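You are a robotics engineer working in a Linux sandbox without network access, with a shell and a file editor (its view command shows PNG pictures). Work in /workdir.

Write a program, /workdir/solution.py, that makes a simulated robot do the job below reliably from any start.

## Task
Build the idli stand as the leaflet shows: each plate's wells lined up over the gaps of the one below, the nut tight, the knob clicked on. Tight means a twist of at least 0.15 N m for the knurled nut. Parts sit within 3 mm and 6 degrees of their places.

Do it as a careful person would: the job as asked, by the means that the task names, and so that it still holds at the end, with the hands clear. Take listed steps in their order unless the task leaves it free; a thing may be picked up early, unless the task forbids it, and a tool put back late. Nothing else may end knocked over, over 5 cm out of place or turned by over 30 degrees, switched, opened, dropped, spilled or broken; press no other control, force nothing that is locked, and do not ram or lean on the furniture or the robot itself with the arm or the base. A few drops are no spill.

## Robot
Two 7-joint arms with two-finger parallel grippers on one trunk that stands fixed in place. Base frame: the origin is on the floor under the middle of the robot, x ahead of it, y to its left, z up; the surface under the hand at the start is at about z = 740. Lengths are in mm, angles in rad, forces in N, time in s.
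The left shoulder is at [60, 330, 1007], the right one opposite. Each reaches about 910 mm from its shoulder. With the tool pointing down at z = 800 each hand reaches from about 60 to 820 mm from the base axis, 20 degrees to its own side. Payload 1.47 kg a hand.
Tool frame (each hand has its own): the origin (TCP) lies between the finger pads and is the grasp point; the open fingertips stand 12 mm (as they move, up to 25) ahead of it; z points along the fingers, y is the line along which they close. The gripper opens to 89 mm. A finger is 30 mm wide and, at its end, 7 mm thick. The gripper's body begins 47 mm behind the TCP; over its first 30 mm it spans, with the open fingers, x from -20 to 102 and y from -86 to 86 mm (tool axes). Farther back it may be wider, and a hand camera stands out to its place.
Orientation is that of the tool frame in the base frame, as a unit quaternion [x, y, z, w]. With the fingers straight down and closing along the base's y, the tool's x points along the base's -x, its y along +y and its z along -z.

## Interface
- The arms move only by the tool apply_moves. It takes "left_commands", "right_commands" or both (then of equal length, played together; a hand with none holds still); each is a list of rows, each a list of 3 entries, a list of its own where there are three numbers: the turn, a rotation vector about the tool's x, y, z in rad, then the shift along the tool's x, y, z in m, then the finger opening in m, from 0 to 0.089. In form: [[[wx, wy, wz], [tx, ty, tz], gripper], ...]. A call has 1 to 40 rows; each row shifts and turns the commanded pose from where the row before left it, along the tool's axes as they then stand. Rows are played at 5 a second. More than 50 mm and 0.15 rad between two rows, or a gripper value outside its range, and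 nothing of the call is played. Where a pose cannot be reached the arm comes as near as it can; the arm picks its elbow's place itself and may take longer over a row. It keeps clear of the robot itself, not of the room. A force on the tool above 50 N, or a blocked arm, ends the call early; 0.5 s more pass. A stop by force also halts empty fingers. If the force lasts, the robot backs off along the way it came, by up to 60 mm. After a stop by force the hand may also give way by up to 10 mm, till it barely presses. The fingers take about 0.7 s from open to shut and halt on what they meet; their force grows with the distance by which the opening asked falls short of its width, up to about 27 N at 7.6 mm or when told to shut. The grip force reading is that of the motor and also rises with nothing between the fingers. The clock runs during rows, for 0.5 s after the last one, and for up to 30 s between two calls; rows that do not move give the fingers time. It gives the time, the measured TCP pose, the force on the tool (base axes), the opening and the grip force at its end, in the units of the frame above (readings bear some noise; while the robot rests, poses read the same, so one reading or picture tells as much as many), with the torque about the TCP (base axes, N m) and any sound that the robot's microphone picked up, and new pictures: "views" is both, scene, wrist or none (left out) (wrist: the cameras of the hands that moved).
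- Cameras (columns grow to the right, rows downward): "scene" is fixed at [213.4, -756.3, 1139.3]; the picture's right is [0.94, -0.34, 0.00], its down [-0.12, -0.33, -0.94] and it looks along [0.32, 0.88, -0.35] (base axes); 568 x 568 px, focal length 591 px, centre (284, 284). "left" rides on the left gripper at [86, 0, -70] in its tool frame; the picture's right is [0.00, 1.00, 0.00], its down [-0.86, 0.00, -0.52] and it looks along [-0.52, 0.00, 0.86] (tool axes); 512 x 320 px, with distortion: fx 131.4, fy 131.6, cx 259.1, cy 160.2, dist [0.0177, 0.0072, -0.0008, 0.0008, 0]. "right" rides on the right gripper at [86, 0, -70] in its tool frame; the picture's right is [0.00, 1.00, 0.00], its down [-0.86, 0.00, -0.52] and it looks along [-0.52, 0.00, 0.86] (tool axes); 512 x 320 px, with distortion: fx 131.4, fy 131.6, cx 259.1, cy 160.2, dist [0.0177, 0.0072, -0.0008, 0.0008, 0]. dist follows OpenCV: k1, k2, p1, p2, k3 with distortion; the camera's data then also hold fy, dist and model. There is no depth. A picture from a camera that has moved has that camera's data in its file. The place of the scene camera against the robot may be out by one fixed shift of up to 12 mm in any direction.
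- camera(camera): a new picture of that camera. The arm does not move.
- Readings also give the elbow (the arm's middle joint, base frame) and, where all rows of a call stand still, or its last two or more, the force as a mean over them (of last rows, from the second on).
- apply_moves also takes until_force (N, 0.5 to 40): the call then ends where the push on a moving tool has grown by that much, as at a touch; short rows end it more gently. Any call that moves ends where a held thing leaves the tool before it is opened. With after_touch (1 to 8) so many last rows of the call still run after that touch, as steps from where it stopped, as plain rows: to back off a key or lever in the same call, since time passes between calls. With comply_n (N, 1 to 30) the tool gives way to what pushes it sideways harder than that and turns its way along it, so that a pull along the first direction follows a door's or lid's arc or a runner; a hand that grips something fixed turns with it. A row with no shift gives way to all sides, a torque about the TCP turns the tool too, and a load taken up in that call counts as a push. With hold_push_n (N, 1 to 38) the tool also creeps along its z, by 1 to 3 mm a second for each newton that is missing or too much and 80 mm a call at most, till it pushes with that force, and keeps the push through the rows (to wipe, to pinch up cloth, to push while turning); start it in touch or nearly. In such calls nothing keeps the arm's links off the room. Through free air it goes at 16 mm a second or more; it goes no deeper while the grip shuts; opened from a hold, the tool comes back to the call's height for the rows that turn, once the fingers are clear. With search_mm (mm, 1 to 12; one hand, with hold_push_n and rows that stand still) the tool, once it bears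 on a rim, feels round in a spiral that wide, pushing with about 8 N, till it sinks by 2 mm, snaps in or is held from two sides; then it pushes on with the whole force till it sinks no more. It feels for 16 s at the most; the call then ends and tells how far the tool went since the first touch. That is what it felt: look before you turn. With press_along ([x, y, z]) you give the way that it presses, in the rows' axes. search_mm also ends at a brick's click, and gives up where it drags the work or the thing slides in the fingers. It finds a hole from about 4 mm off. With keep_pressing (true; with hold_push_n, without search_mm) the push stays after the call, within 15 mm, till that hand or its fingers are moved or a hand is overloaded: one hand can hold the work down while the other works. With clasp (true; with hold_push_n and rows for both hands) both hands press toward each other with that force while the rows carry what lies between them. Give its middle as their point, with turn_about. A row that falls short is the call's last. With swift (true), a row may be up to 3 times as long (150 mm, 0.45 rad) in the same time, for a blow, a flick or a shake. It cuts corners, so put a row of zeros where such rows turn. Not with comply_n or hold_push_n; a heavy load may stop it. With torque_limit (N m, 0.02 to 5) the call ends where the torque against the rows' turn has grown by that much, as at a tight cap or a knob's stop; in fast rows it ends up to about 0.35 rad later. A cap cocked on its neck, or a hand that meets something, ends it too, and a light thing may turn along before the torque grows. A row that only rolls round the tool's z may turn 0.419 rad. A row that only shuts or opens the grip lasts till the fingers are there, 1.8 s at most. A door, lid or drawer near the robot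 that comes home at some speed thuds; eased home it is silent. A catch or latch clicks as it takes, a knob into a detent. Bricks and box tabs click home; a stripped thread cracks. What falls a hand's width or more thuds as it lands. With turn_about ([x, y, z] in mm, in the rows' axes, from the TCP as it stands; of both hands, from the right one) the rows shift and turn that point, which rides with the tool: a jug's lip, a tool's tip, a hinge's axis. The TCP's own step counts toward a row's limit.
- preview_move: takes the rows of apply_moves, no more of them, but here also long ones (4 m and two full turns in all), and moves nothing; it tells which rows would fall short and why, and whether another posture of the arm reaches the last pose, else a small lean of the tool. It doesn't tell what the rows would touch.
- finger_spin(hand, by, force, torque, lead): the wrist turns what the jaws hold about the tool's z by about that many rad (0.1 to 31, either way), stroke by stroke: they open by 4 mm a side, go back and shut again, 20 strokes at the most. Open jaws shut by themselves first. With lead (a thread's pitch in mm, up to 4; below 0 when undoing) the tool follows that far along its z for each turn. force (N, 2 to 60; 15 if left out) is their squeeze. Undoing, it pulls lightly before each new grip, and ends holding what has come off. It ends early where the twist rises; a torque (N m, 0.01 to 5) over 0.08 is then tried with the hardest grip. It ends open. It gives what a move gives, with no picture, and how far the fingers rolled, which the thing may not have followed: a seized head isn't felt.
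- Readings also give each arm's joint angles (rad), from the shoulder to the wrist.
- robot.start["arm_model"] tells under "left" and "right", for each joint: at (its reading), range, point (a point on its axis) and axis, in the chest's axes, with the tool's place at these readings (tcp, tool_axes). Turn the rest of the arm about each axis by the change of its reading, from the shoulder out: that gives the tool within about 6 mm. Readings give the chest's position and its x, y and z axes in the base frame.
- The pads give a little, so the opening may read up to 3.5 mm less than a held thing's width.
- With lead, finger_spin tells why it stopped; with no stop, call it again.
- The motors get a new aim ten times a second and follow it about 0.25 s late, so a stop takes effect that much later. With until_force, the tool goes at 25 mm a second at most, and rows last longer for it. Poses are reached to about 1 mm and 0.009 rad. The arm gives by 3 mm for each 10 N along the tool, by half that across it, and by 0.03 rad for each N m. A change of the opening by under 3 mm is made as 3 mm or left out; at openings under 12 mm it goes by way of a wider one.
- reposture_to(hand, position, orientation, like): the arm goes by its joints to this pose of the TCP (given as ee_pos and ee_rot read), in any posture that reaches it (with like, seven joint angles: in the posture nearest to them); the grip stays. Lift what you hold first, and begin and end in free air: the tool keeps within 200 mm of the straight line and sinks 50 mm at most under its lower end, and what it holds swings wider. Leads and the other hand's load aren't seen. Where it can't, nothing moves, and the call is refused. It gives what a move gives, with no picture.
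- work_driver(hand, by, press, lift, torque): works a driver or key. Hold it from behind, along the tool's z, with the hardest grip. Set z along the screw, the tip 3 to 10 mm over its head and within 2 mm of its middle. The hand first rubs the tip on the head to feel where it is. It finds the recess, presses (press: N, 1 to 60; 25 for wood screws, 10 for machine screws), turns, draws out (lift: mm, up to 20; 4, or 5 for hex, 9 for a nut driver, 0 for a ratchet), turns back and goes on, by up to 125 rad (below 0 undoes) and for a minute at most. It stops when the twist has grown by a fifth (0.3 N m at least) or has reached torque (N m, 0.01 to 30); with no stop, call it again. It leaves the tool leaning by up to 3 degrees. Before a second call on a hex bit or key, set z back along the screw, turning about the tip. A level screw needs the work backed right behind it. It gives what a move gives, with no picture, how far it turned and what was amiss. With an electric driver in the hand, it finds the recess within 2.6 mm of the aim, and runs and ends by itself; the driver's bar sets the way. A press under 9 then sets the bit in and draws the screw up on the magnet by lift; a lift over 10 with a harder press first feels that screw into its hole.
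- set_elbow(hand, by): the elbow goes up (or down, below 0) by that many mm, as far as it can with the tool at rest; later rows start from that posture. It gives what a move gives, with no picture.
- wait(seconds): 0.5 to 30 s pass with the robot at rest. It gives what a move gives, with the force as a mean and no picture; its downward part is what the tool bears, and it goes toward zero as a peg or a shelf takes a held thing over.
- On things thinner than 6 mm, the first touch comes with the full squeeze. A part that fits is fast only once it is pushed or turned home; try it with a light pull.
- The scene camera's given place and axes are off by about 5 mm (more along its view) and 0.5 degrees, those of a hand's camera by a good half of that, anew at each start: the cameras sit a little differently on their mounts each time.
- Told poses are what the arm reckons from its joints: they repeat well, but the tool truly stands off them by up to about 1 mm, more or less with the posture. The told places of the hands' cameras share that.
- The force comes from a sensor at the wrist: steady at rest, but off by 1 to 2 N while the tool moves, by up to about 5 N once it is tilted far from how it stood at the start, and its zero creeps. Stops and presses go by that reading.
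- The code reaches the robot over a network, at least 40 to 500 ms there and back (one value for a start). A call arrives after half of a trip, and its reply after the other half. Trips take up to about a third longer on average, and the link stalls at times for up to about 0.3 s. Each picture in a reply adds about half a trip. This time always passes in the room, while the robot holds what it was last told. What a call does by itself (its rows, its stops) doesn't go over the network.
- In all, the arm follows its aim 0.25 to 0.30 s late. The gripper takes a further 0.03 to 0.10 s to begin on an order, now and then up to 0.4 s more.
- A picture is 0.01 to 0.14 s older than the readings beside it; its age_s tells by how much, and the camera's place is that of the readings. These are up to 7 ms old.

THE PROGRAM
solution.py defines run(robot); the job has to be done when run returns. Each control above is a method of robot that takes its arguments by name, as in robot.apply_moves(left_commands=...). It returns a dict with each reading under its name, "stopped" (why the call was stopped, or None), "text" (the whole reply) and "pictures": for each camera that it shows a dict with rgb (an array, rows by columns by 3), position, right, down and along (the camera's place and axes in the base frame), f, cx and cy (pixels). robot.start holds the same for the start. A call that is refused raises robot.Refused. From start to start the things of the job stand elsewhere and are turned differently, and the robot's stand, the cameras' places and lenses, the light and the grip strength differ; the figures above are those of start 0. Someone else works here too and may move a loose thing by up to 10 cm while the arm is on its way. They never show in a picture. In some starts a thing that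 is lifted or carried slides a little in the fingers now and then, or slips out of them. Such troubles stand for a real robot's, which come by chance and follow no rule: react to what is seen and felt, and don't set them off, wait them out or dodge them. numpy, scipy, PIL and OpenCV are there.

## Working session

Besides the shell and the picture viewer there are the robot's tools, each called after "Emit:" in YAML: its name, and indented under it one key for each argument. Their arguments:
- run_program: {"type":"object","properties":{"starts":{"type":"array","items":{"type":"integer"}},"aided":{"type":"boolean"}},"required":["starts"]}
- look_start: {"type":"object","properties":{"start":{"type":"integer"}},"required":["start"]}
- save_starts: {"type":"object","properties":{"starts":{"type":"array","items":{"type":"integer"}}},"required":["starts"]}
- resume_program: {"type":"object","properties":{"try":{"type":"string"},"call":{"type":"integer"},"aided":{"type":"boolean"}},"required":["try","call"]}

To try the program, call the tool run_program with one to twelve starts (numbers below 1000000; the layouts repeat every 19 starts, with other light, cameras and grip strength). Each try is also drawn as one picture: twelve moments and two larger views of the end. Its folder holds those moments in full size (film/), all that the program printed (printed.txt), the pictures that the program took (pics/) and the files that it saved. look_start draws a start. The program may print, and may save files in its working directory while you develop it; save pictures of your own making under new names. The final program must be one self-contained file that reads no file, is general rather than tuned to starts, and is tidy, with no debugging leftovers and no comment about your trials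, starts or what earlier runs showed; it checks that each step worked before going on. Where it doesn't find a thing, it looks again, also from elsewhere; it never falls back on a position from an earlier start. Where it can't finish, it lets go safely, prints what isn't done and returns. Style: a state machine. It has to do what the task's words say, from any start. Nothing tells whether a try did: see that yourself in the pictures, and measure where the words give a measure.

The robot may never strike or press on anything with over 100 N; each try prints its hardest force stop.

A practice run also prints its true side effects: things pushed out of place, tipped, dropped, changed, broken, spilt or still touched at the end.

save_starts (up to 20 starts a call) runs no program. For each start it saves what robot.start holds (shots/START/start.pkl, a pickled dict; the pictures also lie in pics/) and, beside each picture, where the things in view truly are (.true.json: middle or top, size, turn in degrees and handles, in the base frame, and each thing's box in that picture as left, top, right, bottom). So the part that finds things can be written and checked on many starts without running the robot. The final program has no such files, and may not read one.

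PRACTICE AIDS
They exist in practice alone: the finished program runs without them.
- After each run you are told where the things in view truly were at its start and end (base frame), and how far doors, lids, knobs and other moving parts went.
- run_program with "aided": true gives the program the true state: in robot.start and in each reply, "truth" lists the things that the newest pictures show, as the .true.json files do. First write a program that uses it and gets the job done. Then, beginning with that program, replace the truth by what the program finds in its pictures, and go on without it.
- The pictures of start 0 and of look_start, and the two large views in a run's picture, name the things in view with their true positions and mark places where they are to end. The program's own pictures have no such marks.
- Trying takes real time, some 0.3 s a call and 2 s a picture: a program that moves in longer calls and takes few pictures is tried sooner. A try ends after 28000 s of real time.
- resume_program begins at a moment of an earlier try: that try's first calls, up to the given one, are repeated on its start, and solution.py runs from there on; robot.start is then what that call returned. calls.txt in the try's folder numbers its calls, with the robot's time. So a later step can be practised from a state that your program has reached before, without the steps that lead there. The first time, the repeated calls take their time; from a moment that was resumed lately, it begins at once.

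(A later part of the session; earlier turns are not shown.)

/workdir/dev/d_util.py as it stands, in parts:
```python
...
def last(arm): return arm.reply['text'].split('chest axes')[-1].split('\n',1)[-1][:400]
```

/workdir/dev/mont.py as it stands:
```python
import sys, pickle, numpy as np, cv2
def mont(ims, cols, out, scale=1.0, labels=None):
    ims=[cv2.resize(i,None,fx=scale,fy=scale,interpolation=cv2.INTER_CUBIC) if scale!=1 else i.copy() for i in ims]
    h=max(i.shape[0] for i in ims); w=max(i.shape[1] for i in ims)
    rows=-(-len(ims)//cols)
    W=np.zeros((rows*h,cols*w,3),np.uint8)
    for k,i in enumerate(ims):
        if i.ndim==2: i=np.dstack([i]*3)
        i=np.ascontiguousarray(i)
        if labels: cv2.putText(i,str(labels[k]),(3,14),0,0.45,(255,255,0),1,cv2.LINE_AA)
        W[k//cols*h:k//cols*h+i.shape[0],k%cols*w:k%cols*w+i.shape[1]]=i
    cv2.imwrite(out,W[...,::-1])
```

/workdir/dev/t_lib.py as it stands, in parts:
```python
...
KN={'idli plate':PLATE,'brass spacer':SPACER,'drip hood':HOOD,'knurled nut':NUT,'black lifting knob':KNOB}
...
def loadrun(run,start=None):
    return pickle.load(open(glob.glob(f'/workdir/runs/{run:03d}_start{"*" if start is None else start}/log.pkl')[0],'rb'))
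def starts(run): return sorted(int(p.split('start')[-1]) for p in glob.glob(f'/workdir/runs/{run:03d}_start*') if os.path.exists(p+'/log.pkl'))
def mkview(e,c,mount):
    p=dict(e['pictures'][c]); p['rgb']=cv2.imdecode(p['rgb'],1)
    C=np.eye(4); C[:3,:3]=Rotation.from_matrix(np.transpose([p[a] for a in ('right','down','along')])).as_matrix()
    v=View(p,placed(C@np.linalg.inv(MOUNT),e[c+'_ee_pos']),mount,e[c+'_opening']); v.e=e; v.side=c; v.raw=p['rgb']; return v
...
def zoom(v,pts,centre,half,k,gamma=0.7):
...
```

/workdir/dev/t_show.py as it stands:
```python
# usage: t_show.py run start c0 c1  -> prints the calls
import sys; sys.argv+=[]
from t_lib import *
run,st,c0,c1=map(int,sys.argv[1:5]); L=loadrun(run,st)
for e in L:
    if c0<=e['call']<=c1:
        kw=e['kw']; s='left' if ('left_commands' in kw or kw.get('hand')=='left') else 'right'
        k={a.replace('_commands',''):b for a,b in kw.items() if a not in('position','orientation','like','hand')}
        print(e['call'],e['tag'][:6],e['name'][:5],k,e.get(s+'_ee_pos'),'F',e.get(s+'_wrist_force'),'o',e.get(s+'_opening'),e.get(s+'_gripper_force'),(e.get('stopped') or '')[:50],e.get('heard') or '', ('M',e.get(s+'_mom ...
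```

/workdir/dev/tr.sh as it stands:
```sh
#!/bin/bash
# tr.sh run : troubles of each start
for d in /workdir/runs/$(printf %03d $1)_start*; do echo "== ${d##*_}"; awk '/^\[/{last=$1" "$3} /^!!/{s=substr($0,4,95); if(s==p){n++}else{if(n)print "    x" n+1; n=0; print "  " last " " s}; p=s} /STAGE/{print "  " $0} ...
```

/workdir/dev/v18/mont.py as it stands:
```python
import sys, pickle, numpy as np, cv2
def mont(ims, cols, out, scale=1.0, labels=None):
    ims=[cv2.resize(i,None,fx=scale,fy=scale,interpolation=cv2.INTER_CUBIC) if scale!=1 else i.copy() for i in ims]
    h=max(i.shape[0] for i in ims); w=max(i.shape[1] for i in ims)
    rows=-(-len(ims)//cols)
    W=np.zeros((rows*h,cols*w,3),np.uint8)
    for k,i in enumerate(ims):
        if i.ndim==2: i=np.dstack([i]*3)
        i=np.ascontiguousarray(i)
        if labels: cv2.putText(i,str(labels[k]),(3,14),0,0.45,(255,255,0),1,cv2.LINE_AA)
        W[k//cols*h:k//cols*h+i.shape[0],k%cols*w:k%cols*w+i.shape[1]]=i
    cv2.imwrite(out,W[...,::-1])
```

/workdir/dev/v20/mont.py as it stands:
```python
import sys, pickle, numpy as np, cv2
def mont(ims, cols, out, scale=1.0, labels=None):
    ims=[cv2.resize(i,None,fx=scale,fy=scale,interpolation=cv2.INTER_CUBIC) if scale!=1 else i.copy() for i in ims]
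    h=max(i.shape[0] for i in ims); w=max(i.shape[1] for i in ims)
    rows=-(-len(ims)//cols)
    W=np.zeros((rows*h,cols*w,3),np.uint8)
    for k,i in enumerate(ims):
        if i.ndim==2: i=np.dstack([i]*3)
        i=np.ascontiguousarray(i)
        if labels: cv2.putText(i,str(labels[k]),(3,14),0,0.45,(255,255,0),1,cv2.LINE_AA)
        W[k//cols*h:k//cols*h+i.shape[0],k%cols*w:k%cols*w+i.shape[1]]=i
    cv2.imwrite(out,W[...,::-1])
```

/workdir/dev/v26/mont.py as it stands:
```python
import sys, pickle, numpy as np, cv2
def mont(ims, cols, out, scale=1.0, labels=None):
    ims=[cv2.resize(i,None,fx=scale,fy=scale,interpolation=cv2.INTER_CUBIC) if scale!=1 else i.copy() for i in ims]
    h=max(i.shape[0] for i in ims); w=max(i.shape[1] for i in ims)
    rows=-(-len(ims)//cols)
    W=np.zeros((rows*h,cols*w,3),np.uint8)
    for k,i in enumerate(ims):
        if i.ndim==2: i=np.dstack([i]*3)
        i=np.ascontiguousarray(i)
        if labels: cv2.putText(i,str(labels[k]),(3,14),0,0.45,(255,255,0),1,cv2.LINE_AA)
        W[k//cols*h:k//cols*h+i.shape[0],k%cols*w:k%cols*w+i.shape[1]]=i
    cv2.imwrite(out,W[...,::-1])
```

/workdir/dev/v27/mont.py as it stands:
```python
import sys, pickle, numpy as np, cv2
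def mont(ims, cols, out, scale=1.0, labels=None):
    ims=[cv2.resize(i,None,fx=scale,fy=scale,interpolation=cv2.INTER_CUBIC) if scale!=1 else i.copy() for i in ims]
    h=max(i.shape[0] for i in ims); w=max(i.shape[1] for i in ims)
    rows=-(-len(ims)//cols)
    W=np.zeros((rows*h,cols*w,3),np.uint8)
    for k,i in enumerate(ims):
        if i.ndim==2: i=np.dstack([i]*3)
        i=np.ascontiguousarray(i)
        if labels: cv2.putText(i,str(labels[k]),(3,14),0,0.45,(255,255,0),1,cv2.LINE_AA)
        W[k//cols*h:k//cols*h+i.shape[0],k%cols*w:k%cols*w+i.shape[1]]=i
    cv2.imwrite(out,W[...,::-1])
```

```bash
cd /workdir/dev; ./tr.sh 31 | cut -c1-130; sed -n '/^\[11 /,$p' ../runs/031_start153/trace.txt | grep -v "stand \[" | cut -c1-150 | head -48
```

```text
== start153
  [5 c167 carry: the spacer has left the fingers
  [5 c223 grasp: the spacer has left the fingers
  [7 t769 c344 cpu1] choose spacer right [ 552.4 -342.2  755.5] cost 0.43 STAGE
  [7 t796 c356 cpu1] choose spacer right [ 553.9 -341.8  754.1] cost 1.22 STAGE
  [7 t815 c364 cpu1] choose spacer right [ 552.8 -342.3  753.4] cost 1.99 STAGE
  [7 t833 c372 cpu1] choose spacer right [ 553.5 -342.2  753.7] cost 2.67 STAGE
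  [9 t1003 c447 cpu4] choose spacer left [573.6  81.6 746.5] cost 0.74 STAGE
  [9 t1024 c455 cpu4] choose spacer left [573.3  76.8 748.5] cost 1.13 STAGE
  [9 t1080 c478 cpu12] choose spacer right [396.8 238.8 758. ] cost 1.09 STAGE
    x2
  [11 c627 INJECT nut 113 of 142
  [11 c627 carry: the nut has left the fingers
  [11 c632 regrip: the right arm fell short
  [11 c639 set_down: the right arm was stopped: stopped in row 19 (right hand): the force on the tool pass
  [11 c640 set_down: the right arm was stopped: stopped in row 6 (right hand): the force on the tool passe
    x4
  [11 c644 set_down: the right arm was stopped: stopped in row 7 (right hand): the force on the tool passe
  [11 c645 set_down: the right arm was stopped: stopped in row 6 (right hand): the force on the tool passe
    x4
  [11 c648 finish: the right arm was stopped: stopped in row 6 (right hand): the force on the tool passed 
  [11 c648 Not done: nut (step 12), knob (step 13)
== start154
  [9 c311 carry: the spacer has left the fingers
  [11 c426 carry: the nut has left the fingers
  [11 c484 grasp: the nut has left the fingers
  [11 c558 INJECT nut 82 of 142
  [11 c558 carry: the nut has left the fingers
  [11 c563 regrip: the nut is not on the rod
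  [11 c625 choose: no nut is in sight and in reach
    x8
  [11 c976 Not done: nut (step 12), knob (step 13)
== start155
  [9 t691 c289 cpu1] choose spacer right [ 874.  -220.2  746.5] cost 1.34 STAGE
  [9 t708 c297 cpu1] choose spacer right [ 882.4 -220.7  743.7] cost 2.41 STAGE
  [10 c339 approach: the hood is not where it was seen
  [11 c434 INJECT nut 124 of 142
  [11 c434 carry: the nut has left the fingers
  [11 c439 regrip: the nut is not on the rod
  [11 c506 choose: no nut is in sight and in reach
  [11 t1364 c625 cpu2] choose nut left [617.5  85.  881.7] cost 4.07 STAGE
  [11 t1410 c642 cpu9] choose nut left [797.2 320.5 753. ] cost 0.58 STAGE
    x6
  [11 c958 approach: the nut is not where it was seen
  [11 t2277 c1025 cpu7] choose nut right [ 538.1 -119.   750. ] cost 1.17 STAGE
  [11 t2303 c1033 cpu9] choose nut right [ 539.3 -125.7  758.3] cost 1.46 STAGE
  [11 c1041 choose: no nut is in sight and in reach
    x2
  [11 c1111 Not done: nut (step 12), knob (step 13)
== start156
  [8 c263 carry: the plate has left the fingers
  [9 c362 carry: the spacer has left the fingers
  [11 c482 INJECT low nut 3 of 21
  [11 c482 carry: the nut has left the fingers
    x2
  [12 c686 INJECT knob 53 of 145
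  [12 c686 carry: the knob has left the fingers
  [12 t1892 c737 cpu3] choose knob left [686.7 160.3 755.5] cost 0.77 STAGE
  [12 t1917 c745 cpu3] choose knob left [689.5 156.7 752.1] cost 1.07 STAGE
  [13 c794 The idli stand is built.
== start157
  [8 c265 approach: the left arm finds no free way
  [11 c458 INJECT nut 12 of 142
  [11 c458 carry: the nut has left the fingers
  [11 c507 choose: no nut is in sight and in reach
  [12 c591 INJECT knob 165 of 145
  [12 c591 carry: the knob has left the fingers
  [12 c596 regrip: the knob is not on the rod
  [12 c649 choose: no knob is in sight and in reach
    x10
  [12 c1100 Not done: knob (step 13)
== start161
  [6 c192 approach: the plate is not where it was seen
  [11 c428 INJECT nut 80 of 142
  [11 c428 carry: the nut has left the fingers
  [11 c433 regrip: the nut is not on the rod
  [11 t1043 c495 cpu3] choose nut right [511.4   0.6 751.7] cost 0.06 STAGE
  [11 c552 seat: the nut does not go down to its seat
  [11 c579 set_down: the nut cannot be brought to its place as it is held
    x8
  [11 c586 Not done: nut (step 12), knob (step 13)
== start162
  [11 t923 c371 cpu1] choose nut right [ 849.1 -345.4  746. ] cost 0.14 STAGE
  [11 c403 INJECT nut 71 of 142
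  [11 c403 carry: the nut has left the fingers
  [11 c408 regrip: the nut is not on the rod
  [11 c468 choose: no nut is in sight and in reach
    x9
  [11 c880 Not done: nut (step 12), knob (step 13)
== start163
  [9 t754 c288 cpu1] choose spacer right [ 879.5 -193.4  746.5] cost 0.56 STAGE
  [11 c378 INJECT low nut 3 of 12
  [11 c378 carry: the nut has left the fingers
  [11 t1090 c437 cpu2] choose nut left [605.  137.5 881.7] cost 3.89 STAGE
  [11 t1112 c446 cpu8] choose nut right [722.3   2.4 746. ] cost 0.05 STAGE
  [12 c524 INJECT knob 106 of 145
  [12 c524 carry: the knob has left the fingers
  [12 c529 regrip: the knob is not on the rod
  [13 c614 The idli stand is built.
== start166
  [11 c338 INJECT nut 19 of 142
  [11 c338 carry: the nut has left the fingers
  [11 c393 choose: no nut is in sight and in reach
    x11
  [11 c915 Not done: nut (step 12), knob (step 13)
== start167
  [6 c204 approach: the plate is not where it was seen
  [11 c435 INJECT nut 39 of 142
  [11 c435 carry: the nut has left the fingers
  [11 c489 choose: no nut is in sight and in reach
    x2
  [11 c638 approach: the nut lies awkwardly
  [11 c693 choose: no nut is in sight and in reach
    x2
  [11 c832 approach: the nut is not where it was seen
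  [11 c889 choose: no nut is in sight and in reach
    x2
  [11 c1038 approach: the nut lies awkwardly
  [11 c1093 choose: no nut is in sight and in reach
    x2
  [11 c1146 Not done: nut (step 12), knob (step 13)
== start168
  [2 c104 grasp: the plate has left the fingers
  [11 c510 INJECT low nut 22 of 23
  [11 c510 carry: the nut has left the fingers
  [11 c564 grasp: the nut has left the fingers
  [12 c710 INJECT knob 77 of 145
  [12 c710 carry: the knob has left the fingers
  [12 c715 regrip: the knob is not on the rod
  [12 c766 approach: the knob is not where it was seen
  [12 t1750 c818 cpu1] choose knob right [651.  -69.1 742.6] cost 1.02 STAGE
  [12 c857 click: the knob does not click on
    x3
  [13 c1148 The idli stand is built.
== start170
  [9 c269 approach: the spacer is not where it was seen
  [11 c407 INJECT low nut 2 of 12
  [11 c407 carry: the nut has left the fingers
  [11 c521 thread: the nut does not find the rod
  [12 c747 INJECT knob 124 of 145
  [12 c747 carry: the knob has left the fingers
  [12 c752 regrip: the knob is not on the rod
  [12 t1983 c814 cpu7] choose knob left [631.4 283.  756.5] cost 0.24 STAGE
  [13 c864 The idli stand is built.
[11 t1362 c611 cpu0] release 
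[11 t1362 c611 cpu1] choose nut right [577.5 -85.  755. ] cost 0.60 
     part [577.8 -83.1 748.4] tilt 0 [72. 76.]
     part [577.7 -82.9 748.2] tilt 0 [71. 76. 73.]
[11 t1389 c622 cpu2] approach 
     held [ 0.  -0.   0.1] 0.0 deg [69.]
[11 t1398 c627 cpu0] grasp open 26.0
     held [-0.  0.  0.] 0.0 deg [59.]
!! INJECT nut 113 of 142
!! carry: the nut has left the fingers
[11 t1409 c632 cpu0] recover 
!! regrip: the right arm fell short
[11 t1425 c639 cpu0] recover 
!! set_down: the right arm was stopped: stopped in row 19 (right hand): the force on the tool passed its limit at 69 N (the readings are from after th
[11 t1430 c640 cpu0] recover 
!! set_down: the right arm was stopped: stopped in row 6 (right hand): the force on the tool passed its limit at 62 N (the readings are from after the
[11 t1432 c641 cpu0] recover 
!! set_down: the right arm was stopped: stopped in row 6 (right hand): the force on the tool passed its limit at 56 N (the readings are from after the
[11 t1434 c642 cpu0] recover 
!! set_down: the right arm was stopped: stopped in row 6 (right hand): the force on the tool passed its limit at 81 N (the readings are from after the
[11 t1436 c643 cpu0] recover 
!! set_down: the right arm was stopped: stopped in row 6 (right hand): the force on the tool passed its limit at 62 N (the readings are from after the
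[11 t1438 c644 cpu0] recover 
!! set_down: the right arm was stopped: stopped in row 7 (right hand): the force on the tool passed its limit at 62 N (the readings are from after the
[11 t1440 c645 cpu0] recover 
!! set_down: the right arm was stopped: stopped in row 6 (right hand): the force on the tool passed its limit at 56 N (the readings are from after the
[11 t1442 c646 cpu0] recover 
!! set_down: the right arm was stopped: stopped in row 6 (right hand): the force on the tool passed its limit at 57 N (the readings are from after the
[11 t1444 c647 cpu0] recover 
!! set_down: the right arm was stopped: stopped in row 6 (right hand): the force on the tool passed its limit at 57 N (the readings are from after the
[11 t1446 c648 cpu0] recover 
!! set_down: the right arm was stopped: stopped in row 6 (right hand): the force on the tool passed its limit at 56 N (the readings are from after the
!! finish: the right arm was stopped: stopped in row 6 (right hand): the force on the tool passed its limit at 57 N (the readings are from after the s
!! Not done: nut (step 12), knob (step 13)
[11 t1459 c655 cpu0] finish 
```

```bash
cd /workdir/dev; export OMP_NUM_THREADS=1; python3 t_show.py 31 153 629 641 | cut -c1-170;  grep -h "grasp open" ../runs/027_*/trace.txt | awk '/^\[11/{printf "%s ", $NF}'; echo;  grep -h "grasp open" ../runs/027_*/trace.txt | awk '/^\[12/{printf "%s ", $NF}'; echo; grep -h "grasp open" ../runs/027_*/trace.txt | awk '/^\[[13579] /{printf "%s ", $NF}'; echo; sed -n '/^\[11 t9/,$p' ../runs/031_start161/trace.txt | grep -v "stand \[" | cut -c1-150 | head -42
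```

```text
629 carry apply {'right': 3, 'views': 'wrist'} [583.7, -51.6, 988.1] F [0.1, -1.6, -0.6] o 26.0 28.0   
630 carry apply {'right': 8} [483.7, 48.6, 988.1] F [0.0, -1.6, -0.2] o 40.0 0.0   
631 carry apply {'right': 3} [483.8, 48.6, 988.1] F [0.1, -1.6, 0.0] o 0.0 21.5   
632 recove apply {'right': 2} [483.8, 48.6, 988.1] F [0.1, -1.5, -0.1] o 41.6 0.1   
633 regrip apply {'right': 3} [483.1, 49.3, 987.8] F [-0.2, -1.5, -0.1] o 41.6 0.1   
634 regrip apply {'right': 18, 'until_force': 3} [482.9, 48.4, 935.3] F [0.0, -1.7, 0.0] o 41.6 0.1   
635 regrip apply {'right': 2} [482.3, 49.1, 935.1] F [-2.3, -0.5, 0.2] o 26.0 28.0   
636 regrip apply {'right': 4} [482.3, 49.1, 935.2] F [-0.1, 1.4, -4.6] o 26.0 27.8   
637 regrip apply {'right': 4} [483.9, 48.8, 935.6] F [-0.1, -1.5, -14.1] o 26.0 27.9   
638 recove apply {'right': 15} [484.5, 47.6, 991.9] F [-0.1, -1.5, -14.5] o 26.0 28.2   
639 recove apply {'right': 4} [483.7, 49.7, 985.5] F [-0.1, -1.6, -14.3] o 26.0 27.5   
640 set_do apply {'right': 22} [386.1, -126.8, 926.1] F [0.2, -3.2, -9.7] o 25.6 28.2 stopped in row 19 (right hand): the force on the t  
641 set_do apply {'right': 10} [380.9, -128.2, 925.8] F [-1.9, -2.8, -7.0] o 25.6 27.9 stopped in row 6 (right hand): the force on the to  
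25.9 26.2 27.9 28.0 25.8 28.0 28.1 26.0 26.0 
33.5 33.4 33.6 34.0 33.6 33.6 34.0 
19.2 18.9 20.0 18.9 34.0 20.0 20.1 19.4 20.1 20.1 20.1 19.9 18.4 18.4 19.9 18.4 19.2 19.2 20.0 19.2 20.0 19.7 18.4 18.7 20.1 18.4 19.7 18.8 19.5 18.5 20.0 18.5 19.2 19.7 19.7 18.7 19.9 18.8 18.5 19.9 18.8 18.5 18.5 18.8 18.5 18.4 18.8 18.8 19.6 18.4 18.4 20.0 34.4 20.0 18.4 18.4 18.4 
[11 t919 c423 cpu3] approach 
     held [0.  0.  0.2] 0.0 deg [63.]
[11 t930 c428 cpu0] grasp open 26.0
     held [-0.   0.  -0.2] 0.0 deg [62.]
!! INJECT nut 80 of 142
!! carry: the nut has left the fingers
[11 t942 c433 cpu0] recover 
!! regrip: the nut is not on the rod
[11 t950 c437 cpu0] recover 
[11 t1030 c489 cpu2] survey [439.9  67.5] k(601,-341) n(513,2)
[11 t1030 c489 cpu1] choose nut right [513.4   1.6 746. ] cost 0.58 
     part [505.4   0.5 751.6] tilt 90 [60. 59.]
[11 t1043 c495 cpu1] approach 
[11 t1043 c495 cpu3] choose nut right [511.4   0.6 751.7] cost 0.06 STAGE
     part [505.4   0.4 752. ] tilt 90 [54. 63.]
     part [505.5   0.7 752. ] tilt 92 [53. 63. 61.]
[11 t1059 c501 cpu3] approach 
[11 t1071 c507 cpu0] grasp open 12.1
     feel True [ 391.  -115.7  747. ] dF [ 0.3 -0.4  0.9]
[11 t1081 c511 cpu0] set_down 
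[11 t1081 c511 cpu1] choose nut left [ 391.  -115.7  753. ] cost 0.65 
     part [ 394.3 -106.9  760.8] tilt 91 [80. 71.]
[11 t1104 c521 cpu1] approach 
[11 t1104 c521 cpu1] choose nut left [ 390.  -111.2  760.8] cost 1.52 
     part [ 393.6 -107.6  758.9] tilt 89 [73. 66.]
     part [ 393.4 -107.8  759.2] tilt 89 [73. 66. 77.]
[11 t1122 c529 cpu1] approach 
     held [-0.   0.   0.1] 0.0 deg [79.]
[11 t1130 c534 cpu0] grasp open 26.0
     held [ 0.  -0.   0.3] 0.0 deg [82.]
     held [ 0.  -0.  -0.1] 0.0 deg [76.]
[11 t1141 c537 cpu0] carry 
     feel True [441.3  65.6 923. ] dF [-0.1 -0.3  0.2]
     feel True [442.3  66.9 924. ] dF [0.1 0.1 0.8]
     feel False [440.3  64.9 915.4] dF [0.5 0.5 0. ]
[11 t1166 c552 cpu0] thread [440.3  64.9 915.4] 
     feel False [440.3  65.  910.4] dF [-0.2  0.  -0.2]
     feel False [440.3  65.  910.5] dF [ 0.   0.1 -0.3]
     feel False [440.4  64.8 898.4] dF [1.6 2.2 1.2]
     feel False [441.2  65.4 899.9] dF [-0.5 -0.2 -0.4]
     feel False [440.9  65.8 899.4] dF [0.  0.6 0.3]
     feel False [440.1  65.6 899.9] dF [0.1 0.  0.5]
```

```bash
cd /workdir/dev; export OMP_NUM_THREADS=1; cat > t_nut.py <<'E'
from t_lib import *
for run in map(int,sys.argv[2:]):
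  for st in starts(run):
    L=loadrun(run,st); out=[]; last=None
    for e in L:
        for t in e.get('truth') or []:
            if sys.argv[1] in t['name'] and t['name'] in KN:
                k=(np.array(t['centre']),t['tilt'])
                if (last is None or np.linalg.norm(k[0]-last[0])>4 or abs(k[1]-last[1])>10) and (e['tag'] in('survey','release','screw','seat','thread') or last is None):
                    out.append('c%d %s %s t%d'%(e['call'],e['tag'][:3],list(map(int,t['centre'])),t['tilt'])); last=k
    if len(out)>4 or os.environ.get('ALL'): print(run,st,' | '.join(out[:9]))
E
ALL=1 python3 t_nut.py nut 31; python3 t_nut.py nut 20;  ALL=1 python3 t_nut.py knob 31 | awk 'length>60'
```

```text
31 153 c0 sta [577, -83, 755] t0
31 154 c0 sta [695, 70, 755] t0 | c435 sur [644, 90, 755] t0 | c575 sur [609, 167, 880] t17
31 155 c0 sta [744, -85, 755] t0 | c450 sur [796, 321, 753] t90 | c704 sur [539, -125, 762] t90
31 156 c0 sta [805, -170, 746] t0 | c491 sur [739, -155, 746] t0 | c556 sur [695, -125, 755] t0 | c631 rel [572, 113, 910] t0 | c696 sur [572, 115, 902] t0
31 157 c0 sta [560, -27, 755] t0 | c468 sur [493, 48, 746] t0 | c546 rel [412, 123, 910] t0 | c607 sur [413, 123, 902] t0
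31 161 c0 sta [743, -261, 746] t0 | c444 sur [513, 0, 753] t90
31 162 c0 sta [849, -344, 746] t0 | c423 sur [647, -67, 754] t101
31 163 c0 sta [741, -43, 755] t0 | c393 sur [720, 0, 753] t38 | c481 rel [615, 107, 910] t0 | c540 sur [616, 107, 902] t0
31 166 c0 sta [730, 21, 755] t0 | c350 sur [796, 132, 753] t90
31 167 c0 sta [547, 59, 755] t0 | c445 sur [497, 108, 751] t156
31 168 c0 sta [702, -222, 746] t0 | c519 sur [578, -18, 755] t0 | c577 sur [566, -17, 755] t0 | c675 rel [523, 111, 910] t0 | c726 sur [523, 112, 902] t0
31 170 c0 sta [595, -130, 755] t0 | c416 sur [567, -130, 755] t0 | c631 sur [392, -170, 755] t0 | c698 rel [489, 4, 910] t0 | c762 sur [490, 6, 902] t0
31 153 c0 sta [579, -333, 764] t0 | c416 rel [588, -328, 764] t66
31 156 c0 sta [675, -267, 764] t0 | c696 sur [690, 157, 755] t65 | c794 rel [572, 115, 928] t0
31 157 c0 sta [545, -280, 764] t0 | c607 sur [-175, 314, 17] t96
31 163 c0 sta [728, -293, 764] t0 | c540 sur [724, -432, 755] t65 | c614 rel [616, 107, 928] t0
31 168 c0 sta [595, -280, 764] t0 | c726 sur [649, -70, 755] t180 | c881 sur [372, -59, 764] t180 | c963 sur [394, -69, 764] t180 | c1039 sur [438, -149, 764] t65 | c1148 rel [525, 114, 928] t0
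31 170 c0 sta [595, -380, 764] t0 | c762 sur [631, 285, 758] t100 | c864 rel [489, 6, 928] t0
```

```bash
cd /workdir/dev; export OMP_NUM_THREADS=1; python3 - <<'E'
from t_lib import *
L=loadrun(31,161)
for e in L[495:]:
    for t in e.get('truth') or []:
        if 'nut' in t['name']: print(e['call'],e['tag'],t['centre'],t['tilt'],t['yaw'],t['size'])
E
python3 t_show.py 31 161 551 566 | cut -c1-150; ls ../runs/031_start161/ ../runs/031_start161/film
```

```text
495 approach [513.0, 0.0, 753.0] 90 -92.0 [28.0, 28.0, 12.0]
499 approach [513.0, 0.0, 753.0] 90 -92.0 [28.0, 28.0, 12.0]
500 approach [513.0, 0.0, 753.0] 90 -92.0 [28.0, 28.0, 12.0]
501 approach [513.0, 0.0, 753.0] 90 -92.0 [28.0, 28.0, 12.0]
507 grasp [509.0, 4.0, 808.0] 90 -44.0 [28.0, 28.0, 12.0]
520 approach [389.0, -113.0, 762.0] 90 -45.0 [28.0, 28.0, 12.0]
521 approach [389.0, -113.0, 762.0] 90 -45.0 [28.0, 28.0, 12.0]
527 approach [389.0, -113.0, 762.0] 90 -45.0 [28.0, 28.0, 12.0]
528 approach [389.0, -113.0, 762.0] 90 -45.0 [28.0, 28.0, 12.0]
529 approach [389.0, -113.0, 762.0] 90 -45.0 [28.0, 28.0, 12.0]
534 grasp [389.0, -112.0, 816.0] 90 -45.0 [28.0, 28.0, 12.0]
536 carry [541.0, 169.0, 962.0] 179 37.0 [28.0, 28.0, 12.0]
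537 carry [441.0, 69.0, 961.0] 179 37.0 [28.0, 28.0, 12.0]
551 thread apply {'left': 4} [449.4, 80.5, 953.0] F [0.0, -0.5, 0.2] o 26.0 27.1   
552 thread apply {'left': 19, 'until_force': 2.2} [449.2, 80.5, 940.0] F [0.5, 0.0, 0.2] o 26.0 27.0   
553 seat apply {'left': 4, 'until_force': 3.5} [449.2, 80.6, 935.0] F [0.3, 0.0, 0.0] o 26.0 27.3   
554 seat apply {'left': 1, 'until_force': 3.5} [449.2, 80.6, 935.1] F [0.3, 0.1, -0.3] o 26.0 27.0   
555 seat apply {'left': 15, 'until_force': 3.5} [449.3, 80.3, 923.0] F [1.9, 2.3, 0.9] o 26.0 26.7   
556 seat apply {'left': 3} [449.0, 80.8, 924.5] F [2.9, 0.8, -1.2] o 26.0 27.1   
557 seat apply {'left': 3} [450.2, 80.9, 924.4] F [-1.5, -0.8, -0.3] o 26.0 26.8   
558 seat apply {'left': 2, 'until_force': 3.75} [450.2, 80.9, 924.5] F [-2.0, -1.0, -0.7] o 26.0 26.7   
559 seat apply {'left': 4} [449.3, 80.4, 926.6] F [0.1, 0.2, 0.1] o 26.0 27.0   
560 seat apply {'left': 3} [449.9, 81.6, 926.3] F [-0.3, -0.7, -0.2] o 26.0 26.7   
561 seat apply {'left': 4, 'until_force': 4.0} [449.8, 81.4, 924.0] F [-0.3, -0.1, 0.1] o 26.0 27.1   
562 seat apply {'left': 4} [449.6, 81.5, 925.8] F [0.3, -0.1, -0.3] o 26.0 26.7   
563 seat apply {'left': 3, 'until_force': 4.25} [449.0, 81.2, 924.5] F [0.4, -0.1, 0.2] o 26.0 27.3   
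564 seat apply {'left': 4} [448.9, 81.0, 926.7] F [2.5, 0.8, -0.5] o 26.0 27.2   
565 seat apply {'left': 3} [449.7, 81.7, 926.5] F [-0.9, -2.3, 0.1] o 26.0 27.0   
566 seat apply {'left': 4, 'until_force': 4.5} [450.1, 81.8, 924.1] F [-1.9, -2.5, 0.9] o 26.0 26.8   
../runs/031_start161/:
calls.txt
film
film.png
log.pkl
pics
printed.txt
solution.py
trace.txt

../runs/031_start161/film:
00_0s.png
01_44s.png
02_90s.png
03_152s.png
04_212s.png
05_301s.png
06_422s.png
07_579s.png
08_753s.png
09_930s.png
10_1090s.png
11_1222s.png
```

```bash
cd /workdir/dev; export OMP_NUM_THREADS=1; cat > t_zoom.py <<'E'
# t_zoom.py name half run start call ... : zoom on the true place of a thing
from t_lib import *
name,half=sys.argv[1],int(sys.argv[2]); a=list(map(int,sys.argv[3:])); ims=[];lab=[]
for run,st,c in zip(a[::3],a[1::3],a[2::3]):
    L=loadrun(run,st); M=L[0]['mounts']
    e=next(e for e in L if e['call']>=c and e.get('pictures') and any(name in t['name'] for t in e.get('truth') or []))
    t=[t for t in e['truth'] if name in t['name']][0]; s=[k for k in e['pictures'] if k!='scene'][0]; v=mkview(e,s,M[s])
    ims.append(zoom(v,np.zeros((0,3)),t['centre'],half,max(1,240//(2*half)),1.0)); lab.append('%d c%d t%d d%.0f'%(st,e['call'],t['tilt'],np.linalg.norm(v.eye-t['centre'])))
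mont(ims,5,'/tmp/m.png',labels=lab)
E
grep -n "approach\|part \[" ../runs/031_start167/trace.txt | tail -12 | cut -c1-100; python3 t_zoom.py nut 20 31 161 422 31 161 428 31 161 429 31 161 495 31 161 501 31 161 520 31 161 529 31 161 534 31 161 536 31 167 643
```

```text
347:[11 t2201 c1007 cpu1] approach 
349:     part [ 543.5 -192.2  763.3] tilt 0 [57. 57.]
350:[11 t2220 c1015 cpu1] approach 
352:     part [ 543.5 -190.3  772.2] tilt 54 [62. 44.]
353:[11 t2240 c1023 cpu1] approach 
355:     part [ 545.  -194.1  763.2] tilt 12 [63. 51.]
356:[11 t2259 c1030 cpu1] approach 
358:     part [ 542.1 -195.2  770.4] tilt 0 [43. 48.]
359:     part [ 539.6 -192.9  771.9] tilt 23 [41. 38. 60.]
360:[11 t2281 c1038 cpu3] approach 
362:     part [ 535.1 -187.6  768. ] tilt 33 [44. 59.]
363:!! approach: the nut lies awkwardly
```

View /tmp/m.png

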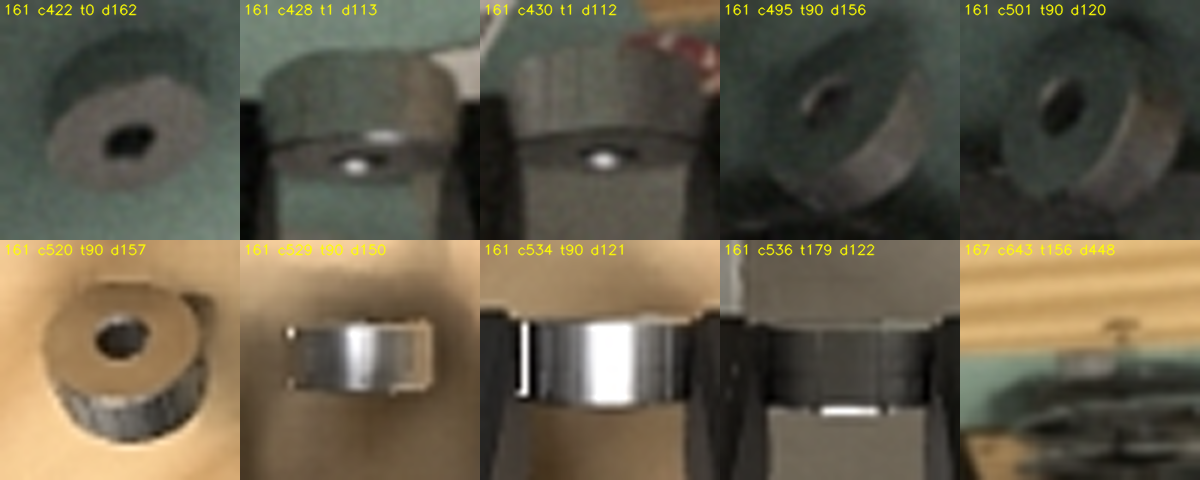

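```bash
cd /workdir/dev; wc -l m*.py d_*.py; cat build.sh; cat m0_head.py m1_arm.py
```

```text
   138 m0_head.py
   118 m1_arm.py
   133 m2_hand.py
   252 m3_find.py
   100 m3_fit.py
   143 m3_shape.py
    69 m3_view.py
   639 m4_plan.py
   526 m5_job.py
     4 m6_run.py
    12 mont.py
     3 d_cam.py
    67 d_job1.py
    66 d_job2.py
    19 d_job3.py
    47 d_job4.py
    13 d_job5.py
    17 d_job6.py
    23 d_log.py
     2 d_model.py
    96 d_run.py
    20 d_util.py
  2507 total
#!/bin/bash
# build.sh dev | final
cd /workdir/dev; M="m0_head.py m1_arm.py m3_view.py m3_fit.py m3_shape.py m3_find.py m2_hand.py m4_plan.py m5_job.py"
if [ "$1" = final ]; then cat $M m6_run.py > ../solution.py; else cat $M d_log.py ${2:-d_run.py} > ../solution.py; fi; python3 -m py_compile ../solution.py
"""Builds the idli stand: five plates and spacers in turn, the hood, the nut and the knob.

The hand cameras survey the table, then measure each part and the rod from close by.  A part
is taken with the fingers leaning, so that the rod passes the palm as the part goes down it.

Lengths are in mm and angles in rad.  A pose is a 4 x 4 matrix in the base frame.  The frame
of a part has its z along the bore and its origin at the lower mouth of the bore.
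"""
from copy import copy
from dataclasses import dataclass, field, replace
from enum import Enum, auto
from functools import partial
from itertools import combinations, product

import cv2
import numpy as np
from scipy import ndimage
from scipy.spatial.transform import Rotation

DEG = np.pi / 180
UP = np.array([0.0, 0.0, 1.0])
SIDES = {"left": 1, "right": -1}

TABLE_Z = 740.0
BOARD_Z = TABLE_Z + 9
BOSS_Z = TABLE_Z + 26
ROD_TOP = TABLE_Z + 184
ROD_RADIUS = 3.9
FOOT_RADIUS = 58.0
LEAFLET_WIDTH, LEAFLET_HEIGHT, LEAFLET_LEAN = 420.0, 265.0, 33 * DEG


class Trouble(Exception):
    """A step did not work."""


# ------------------------------------------------------------------------------------ poses

def turn(axis, angle):
    """Rotation(s) about the x, y or z axis."""
    angle = np.asarray(angle, float)
    i, j = {"x": (1, 2), "y": (2, 0), "z": (0, 1)}[axis]
    out = np.tile(np.eye(4), angle.shape + (1, 1))
    out[..., i, i] = out[..., j, j] = np.cos(angle)
    out[..., j, i] = np.sin(angle)
    out[..., i, j] = -np.sin(angle)
    return out


def shift(x, y, z):
    out = np.eye(4)
    out[:3, 3] = x, y, z
    return out


def twist(step):
    """The pose for a shift (three numbers) and a rotation vector (three more)."""
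    out = shift(*step[:3])
    out[:3, :3] = Rotation.from_rotvec(step[3:]).as_matrix()
    return out


def apply(pose, points):
    return np.asarray(points) @ np.swapaxes(pose[..., :3, :3], -1, -2) + pose[..., None, :3, 3]


def placed(pose, position):
    out = pose.copy()
    out[:3, 3] = position
    return out


def moved(pose, offset):
    return placed(pose, pose[:3, 3] + offset)


def unit(vectors):
    return vectors / np.maximum(np.linalg.norm(vectors, axis=-1, keepdims=True), 1e-9)


def heading(angle):
    return np.array([np.cos(angle), np.sin(angle), 0.0])


def bearing(vector):
    return np.arctan2(vector[1], vector[0])


def wrap(angle, period=2 * np.pi):
    return (angle + period / 2) % period - period / 2


def tilt_of(pose):
    return np.arccos(np.clip(pose[2, 2], -1, 1))


def swing(start, end):
    """The least rotation that takes one direction into another."""
    axis = np.cross(start, end)
    return twist(np.r_[0, 0, 0, unit(axis) * np.arctan2(np.linalg.norm(axis), np.dot(start, end))])


def levelled(pose):
    return placed(swing(pose[:3, 2], UP) @ pose, pose[:3, 3])


def yaw_of(pose):
    return bearing(levelled(pose)[:3, 0])


def apart(one, other):
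    """The distance and the angle between two poses."""
    change = np.linalg.inv(one) @ other
    return np.linalg.norm(change[:3, 3]), Rotation.from_matrix(change[:3, :3]).magnitude()


def blend(start, end, count):
    """So many even steps from one pose to another, the first pose left out."""
    share = np.arange(1, count + 1)[:, None] / count
    spin = Rotation.from_matrix(start[:3, :3].T @ end[:3, :3]).as_rotvec()
    out = np.tile(np.eye(4), (count, 1, 1))
    out[:, :3, :3] = start[:3, :3] @ Rotation.from_rotvec(share * spin).as_matrix()
    out[:, :3, 3] = start[:3, 3] + share * (end[:3, 3] - start[:3, 3])
    return out


def hand_pose(facing, lean):
    """Fingers down, the camera behind them, their tips swung forward by lean."""
    return turn("z", facing) @ turn("y", np.pi - lean)


def facing_of(tool):
    return bearing(tool[:3, 1]) - np.pi / 2


def ring(radius, z, count):
    angle = np.arange(count) * 2 * np.pi / count
    return np.stack([radius * np.cos(angle), radius * np.sin(angle), np.full(count, z)], -1)


# ------------------------------------------------------------------------------------- arms

UPPER_ARM = np.array([52.5, 0.0, 293.0])
FOREARM = np.array([-77.5, 0.0, 342.5])
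WRIST_OFFSET = np.array([-76.0, 0.0, 97.0])
FLANGE_TO_TOOL = shift(0, 0, 149.8) @ turn("z", np.pi)
STRAIGHT_ELBOW = np.arctan2(UPPER_ARM[0], UPPER_ARM[2]) - np.arctan2(FOREARM[0], FOREARM[2])
FINGER_HALF_WIDTH = 15.0


def finger_reach(opening):
    """How far the fingertips stand ahead of the tool's origin."""
    return np.interp(opening, (20, 30, 40, 60, 89), (25.5, 25.2, 24.3, 21.3, 12.6))


def gripper_balls(opening):
    """Balls (x, y, z, radius) that fill out the gripper, in its own axes."""
    tip, side = finger_reach(opening), opening / 2
    balls = []
    for sign in (-1, 1):
        for x in (-11.5, 0, 11.5):
            balls += [(x, sign * (side + 3.5), tip - z, 3.5) for z in (3.5, 12)]
        balls += [(x, sign * (side + 7), tip - z, 8) for x in (-8, 8) for z in (24, 42)]
        balls += [(0, sign * (side + 38), -52, 13), (0, sign * 28, -70, 26), (0, sign * 18, -115, 36)]
    balls += [(-42, 0, -102, 19), (-42, 0, -120, 19), (88, 0, -84, 20), (60, 0, -115, 14), (0, 0, -170, 48)]
    return np.array(balls, float)


class Kinematics:
    """The model of one arm, for many postures at a time."""

    def __init__(self, start, side):
        model = start["arm_model"][side]
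        self.shoulder = np.add(start["chest position"], model["point"][0])
        self.roll = np.sign(model["axis"][0][2])
        self.limits = np.array(model["range"])
        self.limits[3] = STRAIGHT_ELBOW + 0.1, self.limits[3, 1] - 0.1

    def frames(self, q):
        """The frames of the seven joints, and the tool's pose."""
        pose, joints = shift(*self.shoulder), []
        for i, link in enumerate((None, None, None, UPPER_ARM, FOREARM, None, WRIST_OFFSET)):
            if link is not None:
                pose = pose @ shift(*link)
            pose = pose @ (turn("y", q[..., i]) if i % 2 else turn("z", self.roll * q[..., i]))
            joints.append(pose)
        return np.stack(joints, -3), pose @ FLANGE_TO_TOOL

    def jacobian(self, joints, tool):
        axes = np.where(np.arange(7)[:, None] % 2, joints[..., :3, 1], self.roll * joints[..., :3, 2])
        levers = (tool[..., None, :3, 3] - joints[..., :3, 3]) / 500
        return np.swapaxes(np.concatenate([np.cross(axes, levers), axes], -1), -1, -2)

    def postures(self, tool, count):
        """The easiest few postures that reach a pose."""
        q7 = np.tile(np.linspace(-2.9, 2.9, 59), 2)
        hand = tool @ np.linalg.inv(FLANGE_TO_TOOL) @ turn("z", -self.roll * q7) @ shift(*-WRIST_OFFSET)
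        span = hand[:, :3, 3] - self.shoulder
        upper, fore = np.linalg.norm(UPPER_ARM), np.linalg.norm(FOREARM)
        with np.errstate(invalid="ignore", divide="ignore"):
            bend = np.arccos(((span ** 2).sum(1) - upper ** 2 - fore ** 2) / (2 * upper * fore))
            q4 = bend + STRAIGHT_ELBOW
            local = unit(UPPER_ARM @ turn("y", q4)[:, :3, :3] + FOREARM)
            seen = np.einsum("nji,nj->ni", hand[:, :3, :3], unit(span))
            spread = np.arccos(local[:, 2] / np.hypot(seen[:, 0], seen[:, 2]))
        q6 = wrap(np.repeat([1, -1], len(q7) // 2) * spread - np.arctan2(seen[:, 0], seen[:, 2]))
        before = hand @ turn("y", -q6)
        seen = np.einsum("nji,nj->ni", before[:, :3, :3], span)
        q5 = wrap(np.arctan2(local[:, 1], local[:, 0]) - np.arctan2(seen[:, 1], seen[:, 0]))
        top = before @ turn("z", -q5) @ turn("y", -q4)
        q1, q3 = np.arctan2(top[:, 1, 2], top[:, 0, 2]), np.arctan2(top[:, 2, 1], -top[:, 2, 0])
        q2 = np.arccos(np.clip(top[:, 2, 2], -1, 1))
        flip = np.abs(q1) + np.abs(q3) > np.pi
        q = np.stack([self.roll * wrap(q1 + np.pi * flip), np.where(flip, -q2, q2),
                      self.roll * wrap(q3 + np.pi * flip), q4, self.roll * q5, q6, q7], -1)
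        q = q[np.isfinite(q).all(1)]
        strain, best = self.strain(q), []
        for i in np.argsort(strain):
            if strain[i] < 1 and len(best) < count and all(np.abs(q[i] - b).max() > 0.4 for b in best):
                best.append(q[i])
        return best

    def follow(self, q, paths):
        """The postures along tool paths when the joints move least, and each path's worst miss."""
        track, miss = [], np.zeros(len(q))
        for goal in np.swapaxes(paths, 0, 1):
            for _ in range(5):
                joints, tool = self.frames(q)
                spin = np.cross(tool[:, :3, :3], goal[:, :3, :3], axis=1).sum(2) / 2
                error = np.hstack([(goal[:, :3, 3] - tool[:, :3, 3]) / 500, spin])
                if np.abs(error).max() < 1e-3:
                    break
                jac = self.jacobian(joints, tool)
                pull = np.linalg.solve(jac @ np.swapaxes(jac, 1, 2) + 1e-4 * np.eye(6), error[..., None])
                q = np.clip(q + (jac * pull).sum(1), *self.limits.T)
            track.append(q)
            miss = np.maximum(miss, np.linalg.norm(error, axis=1))
        return np.stack(track, 1), miss

    def strain(self, q):
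        """About 0 in an easy posture; 1 at a joint's end, a singularity or a low elbow."""
        joints, tool = self.frames(q)
        margin = np.minimum(q - self.limits[:, 0], self.limits[:, 1] - q).min(-1)
        jac = self.jacobian(joints, tool)
        weakest = np.sqrt(np.abs(np.linalg.eigvalsh(jac @ np.swapaxes(jac, -1, -2))[..., 0]))
        span = unit(joints[..., 4, :3, 3] - self.shoulder)
        upright = (unit(np.cross(span, joints[..., 3, :3, 3] - self.shoulder)) * unit(np.cross(span, UP))).sum(-1)
        return (np.maximum(0, (0.5 - margin) / 0.46) ** 2 + np.maximum(0, (0.2 - weakest) / 0.17) ** 2
                + 0.8 * (1 - upright))

    def link_balls(self, q):
        """The middles of balls of radius 65 that fill out the forearm and the wrist."""
        joints, _ = self.frames(q)
        elbow, wrist, flange = (joints[..., i, :3, 3] for i in (3, 4, 6))
        return np.stack([elbow, flange, (wrist + flange) / 2]
                        + [wrist + share * (elbow - wrist) for share in (0, 0.2, 0.4, 0.7)], -2)
```

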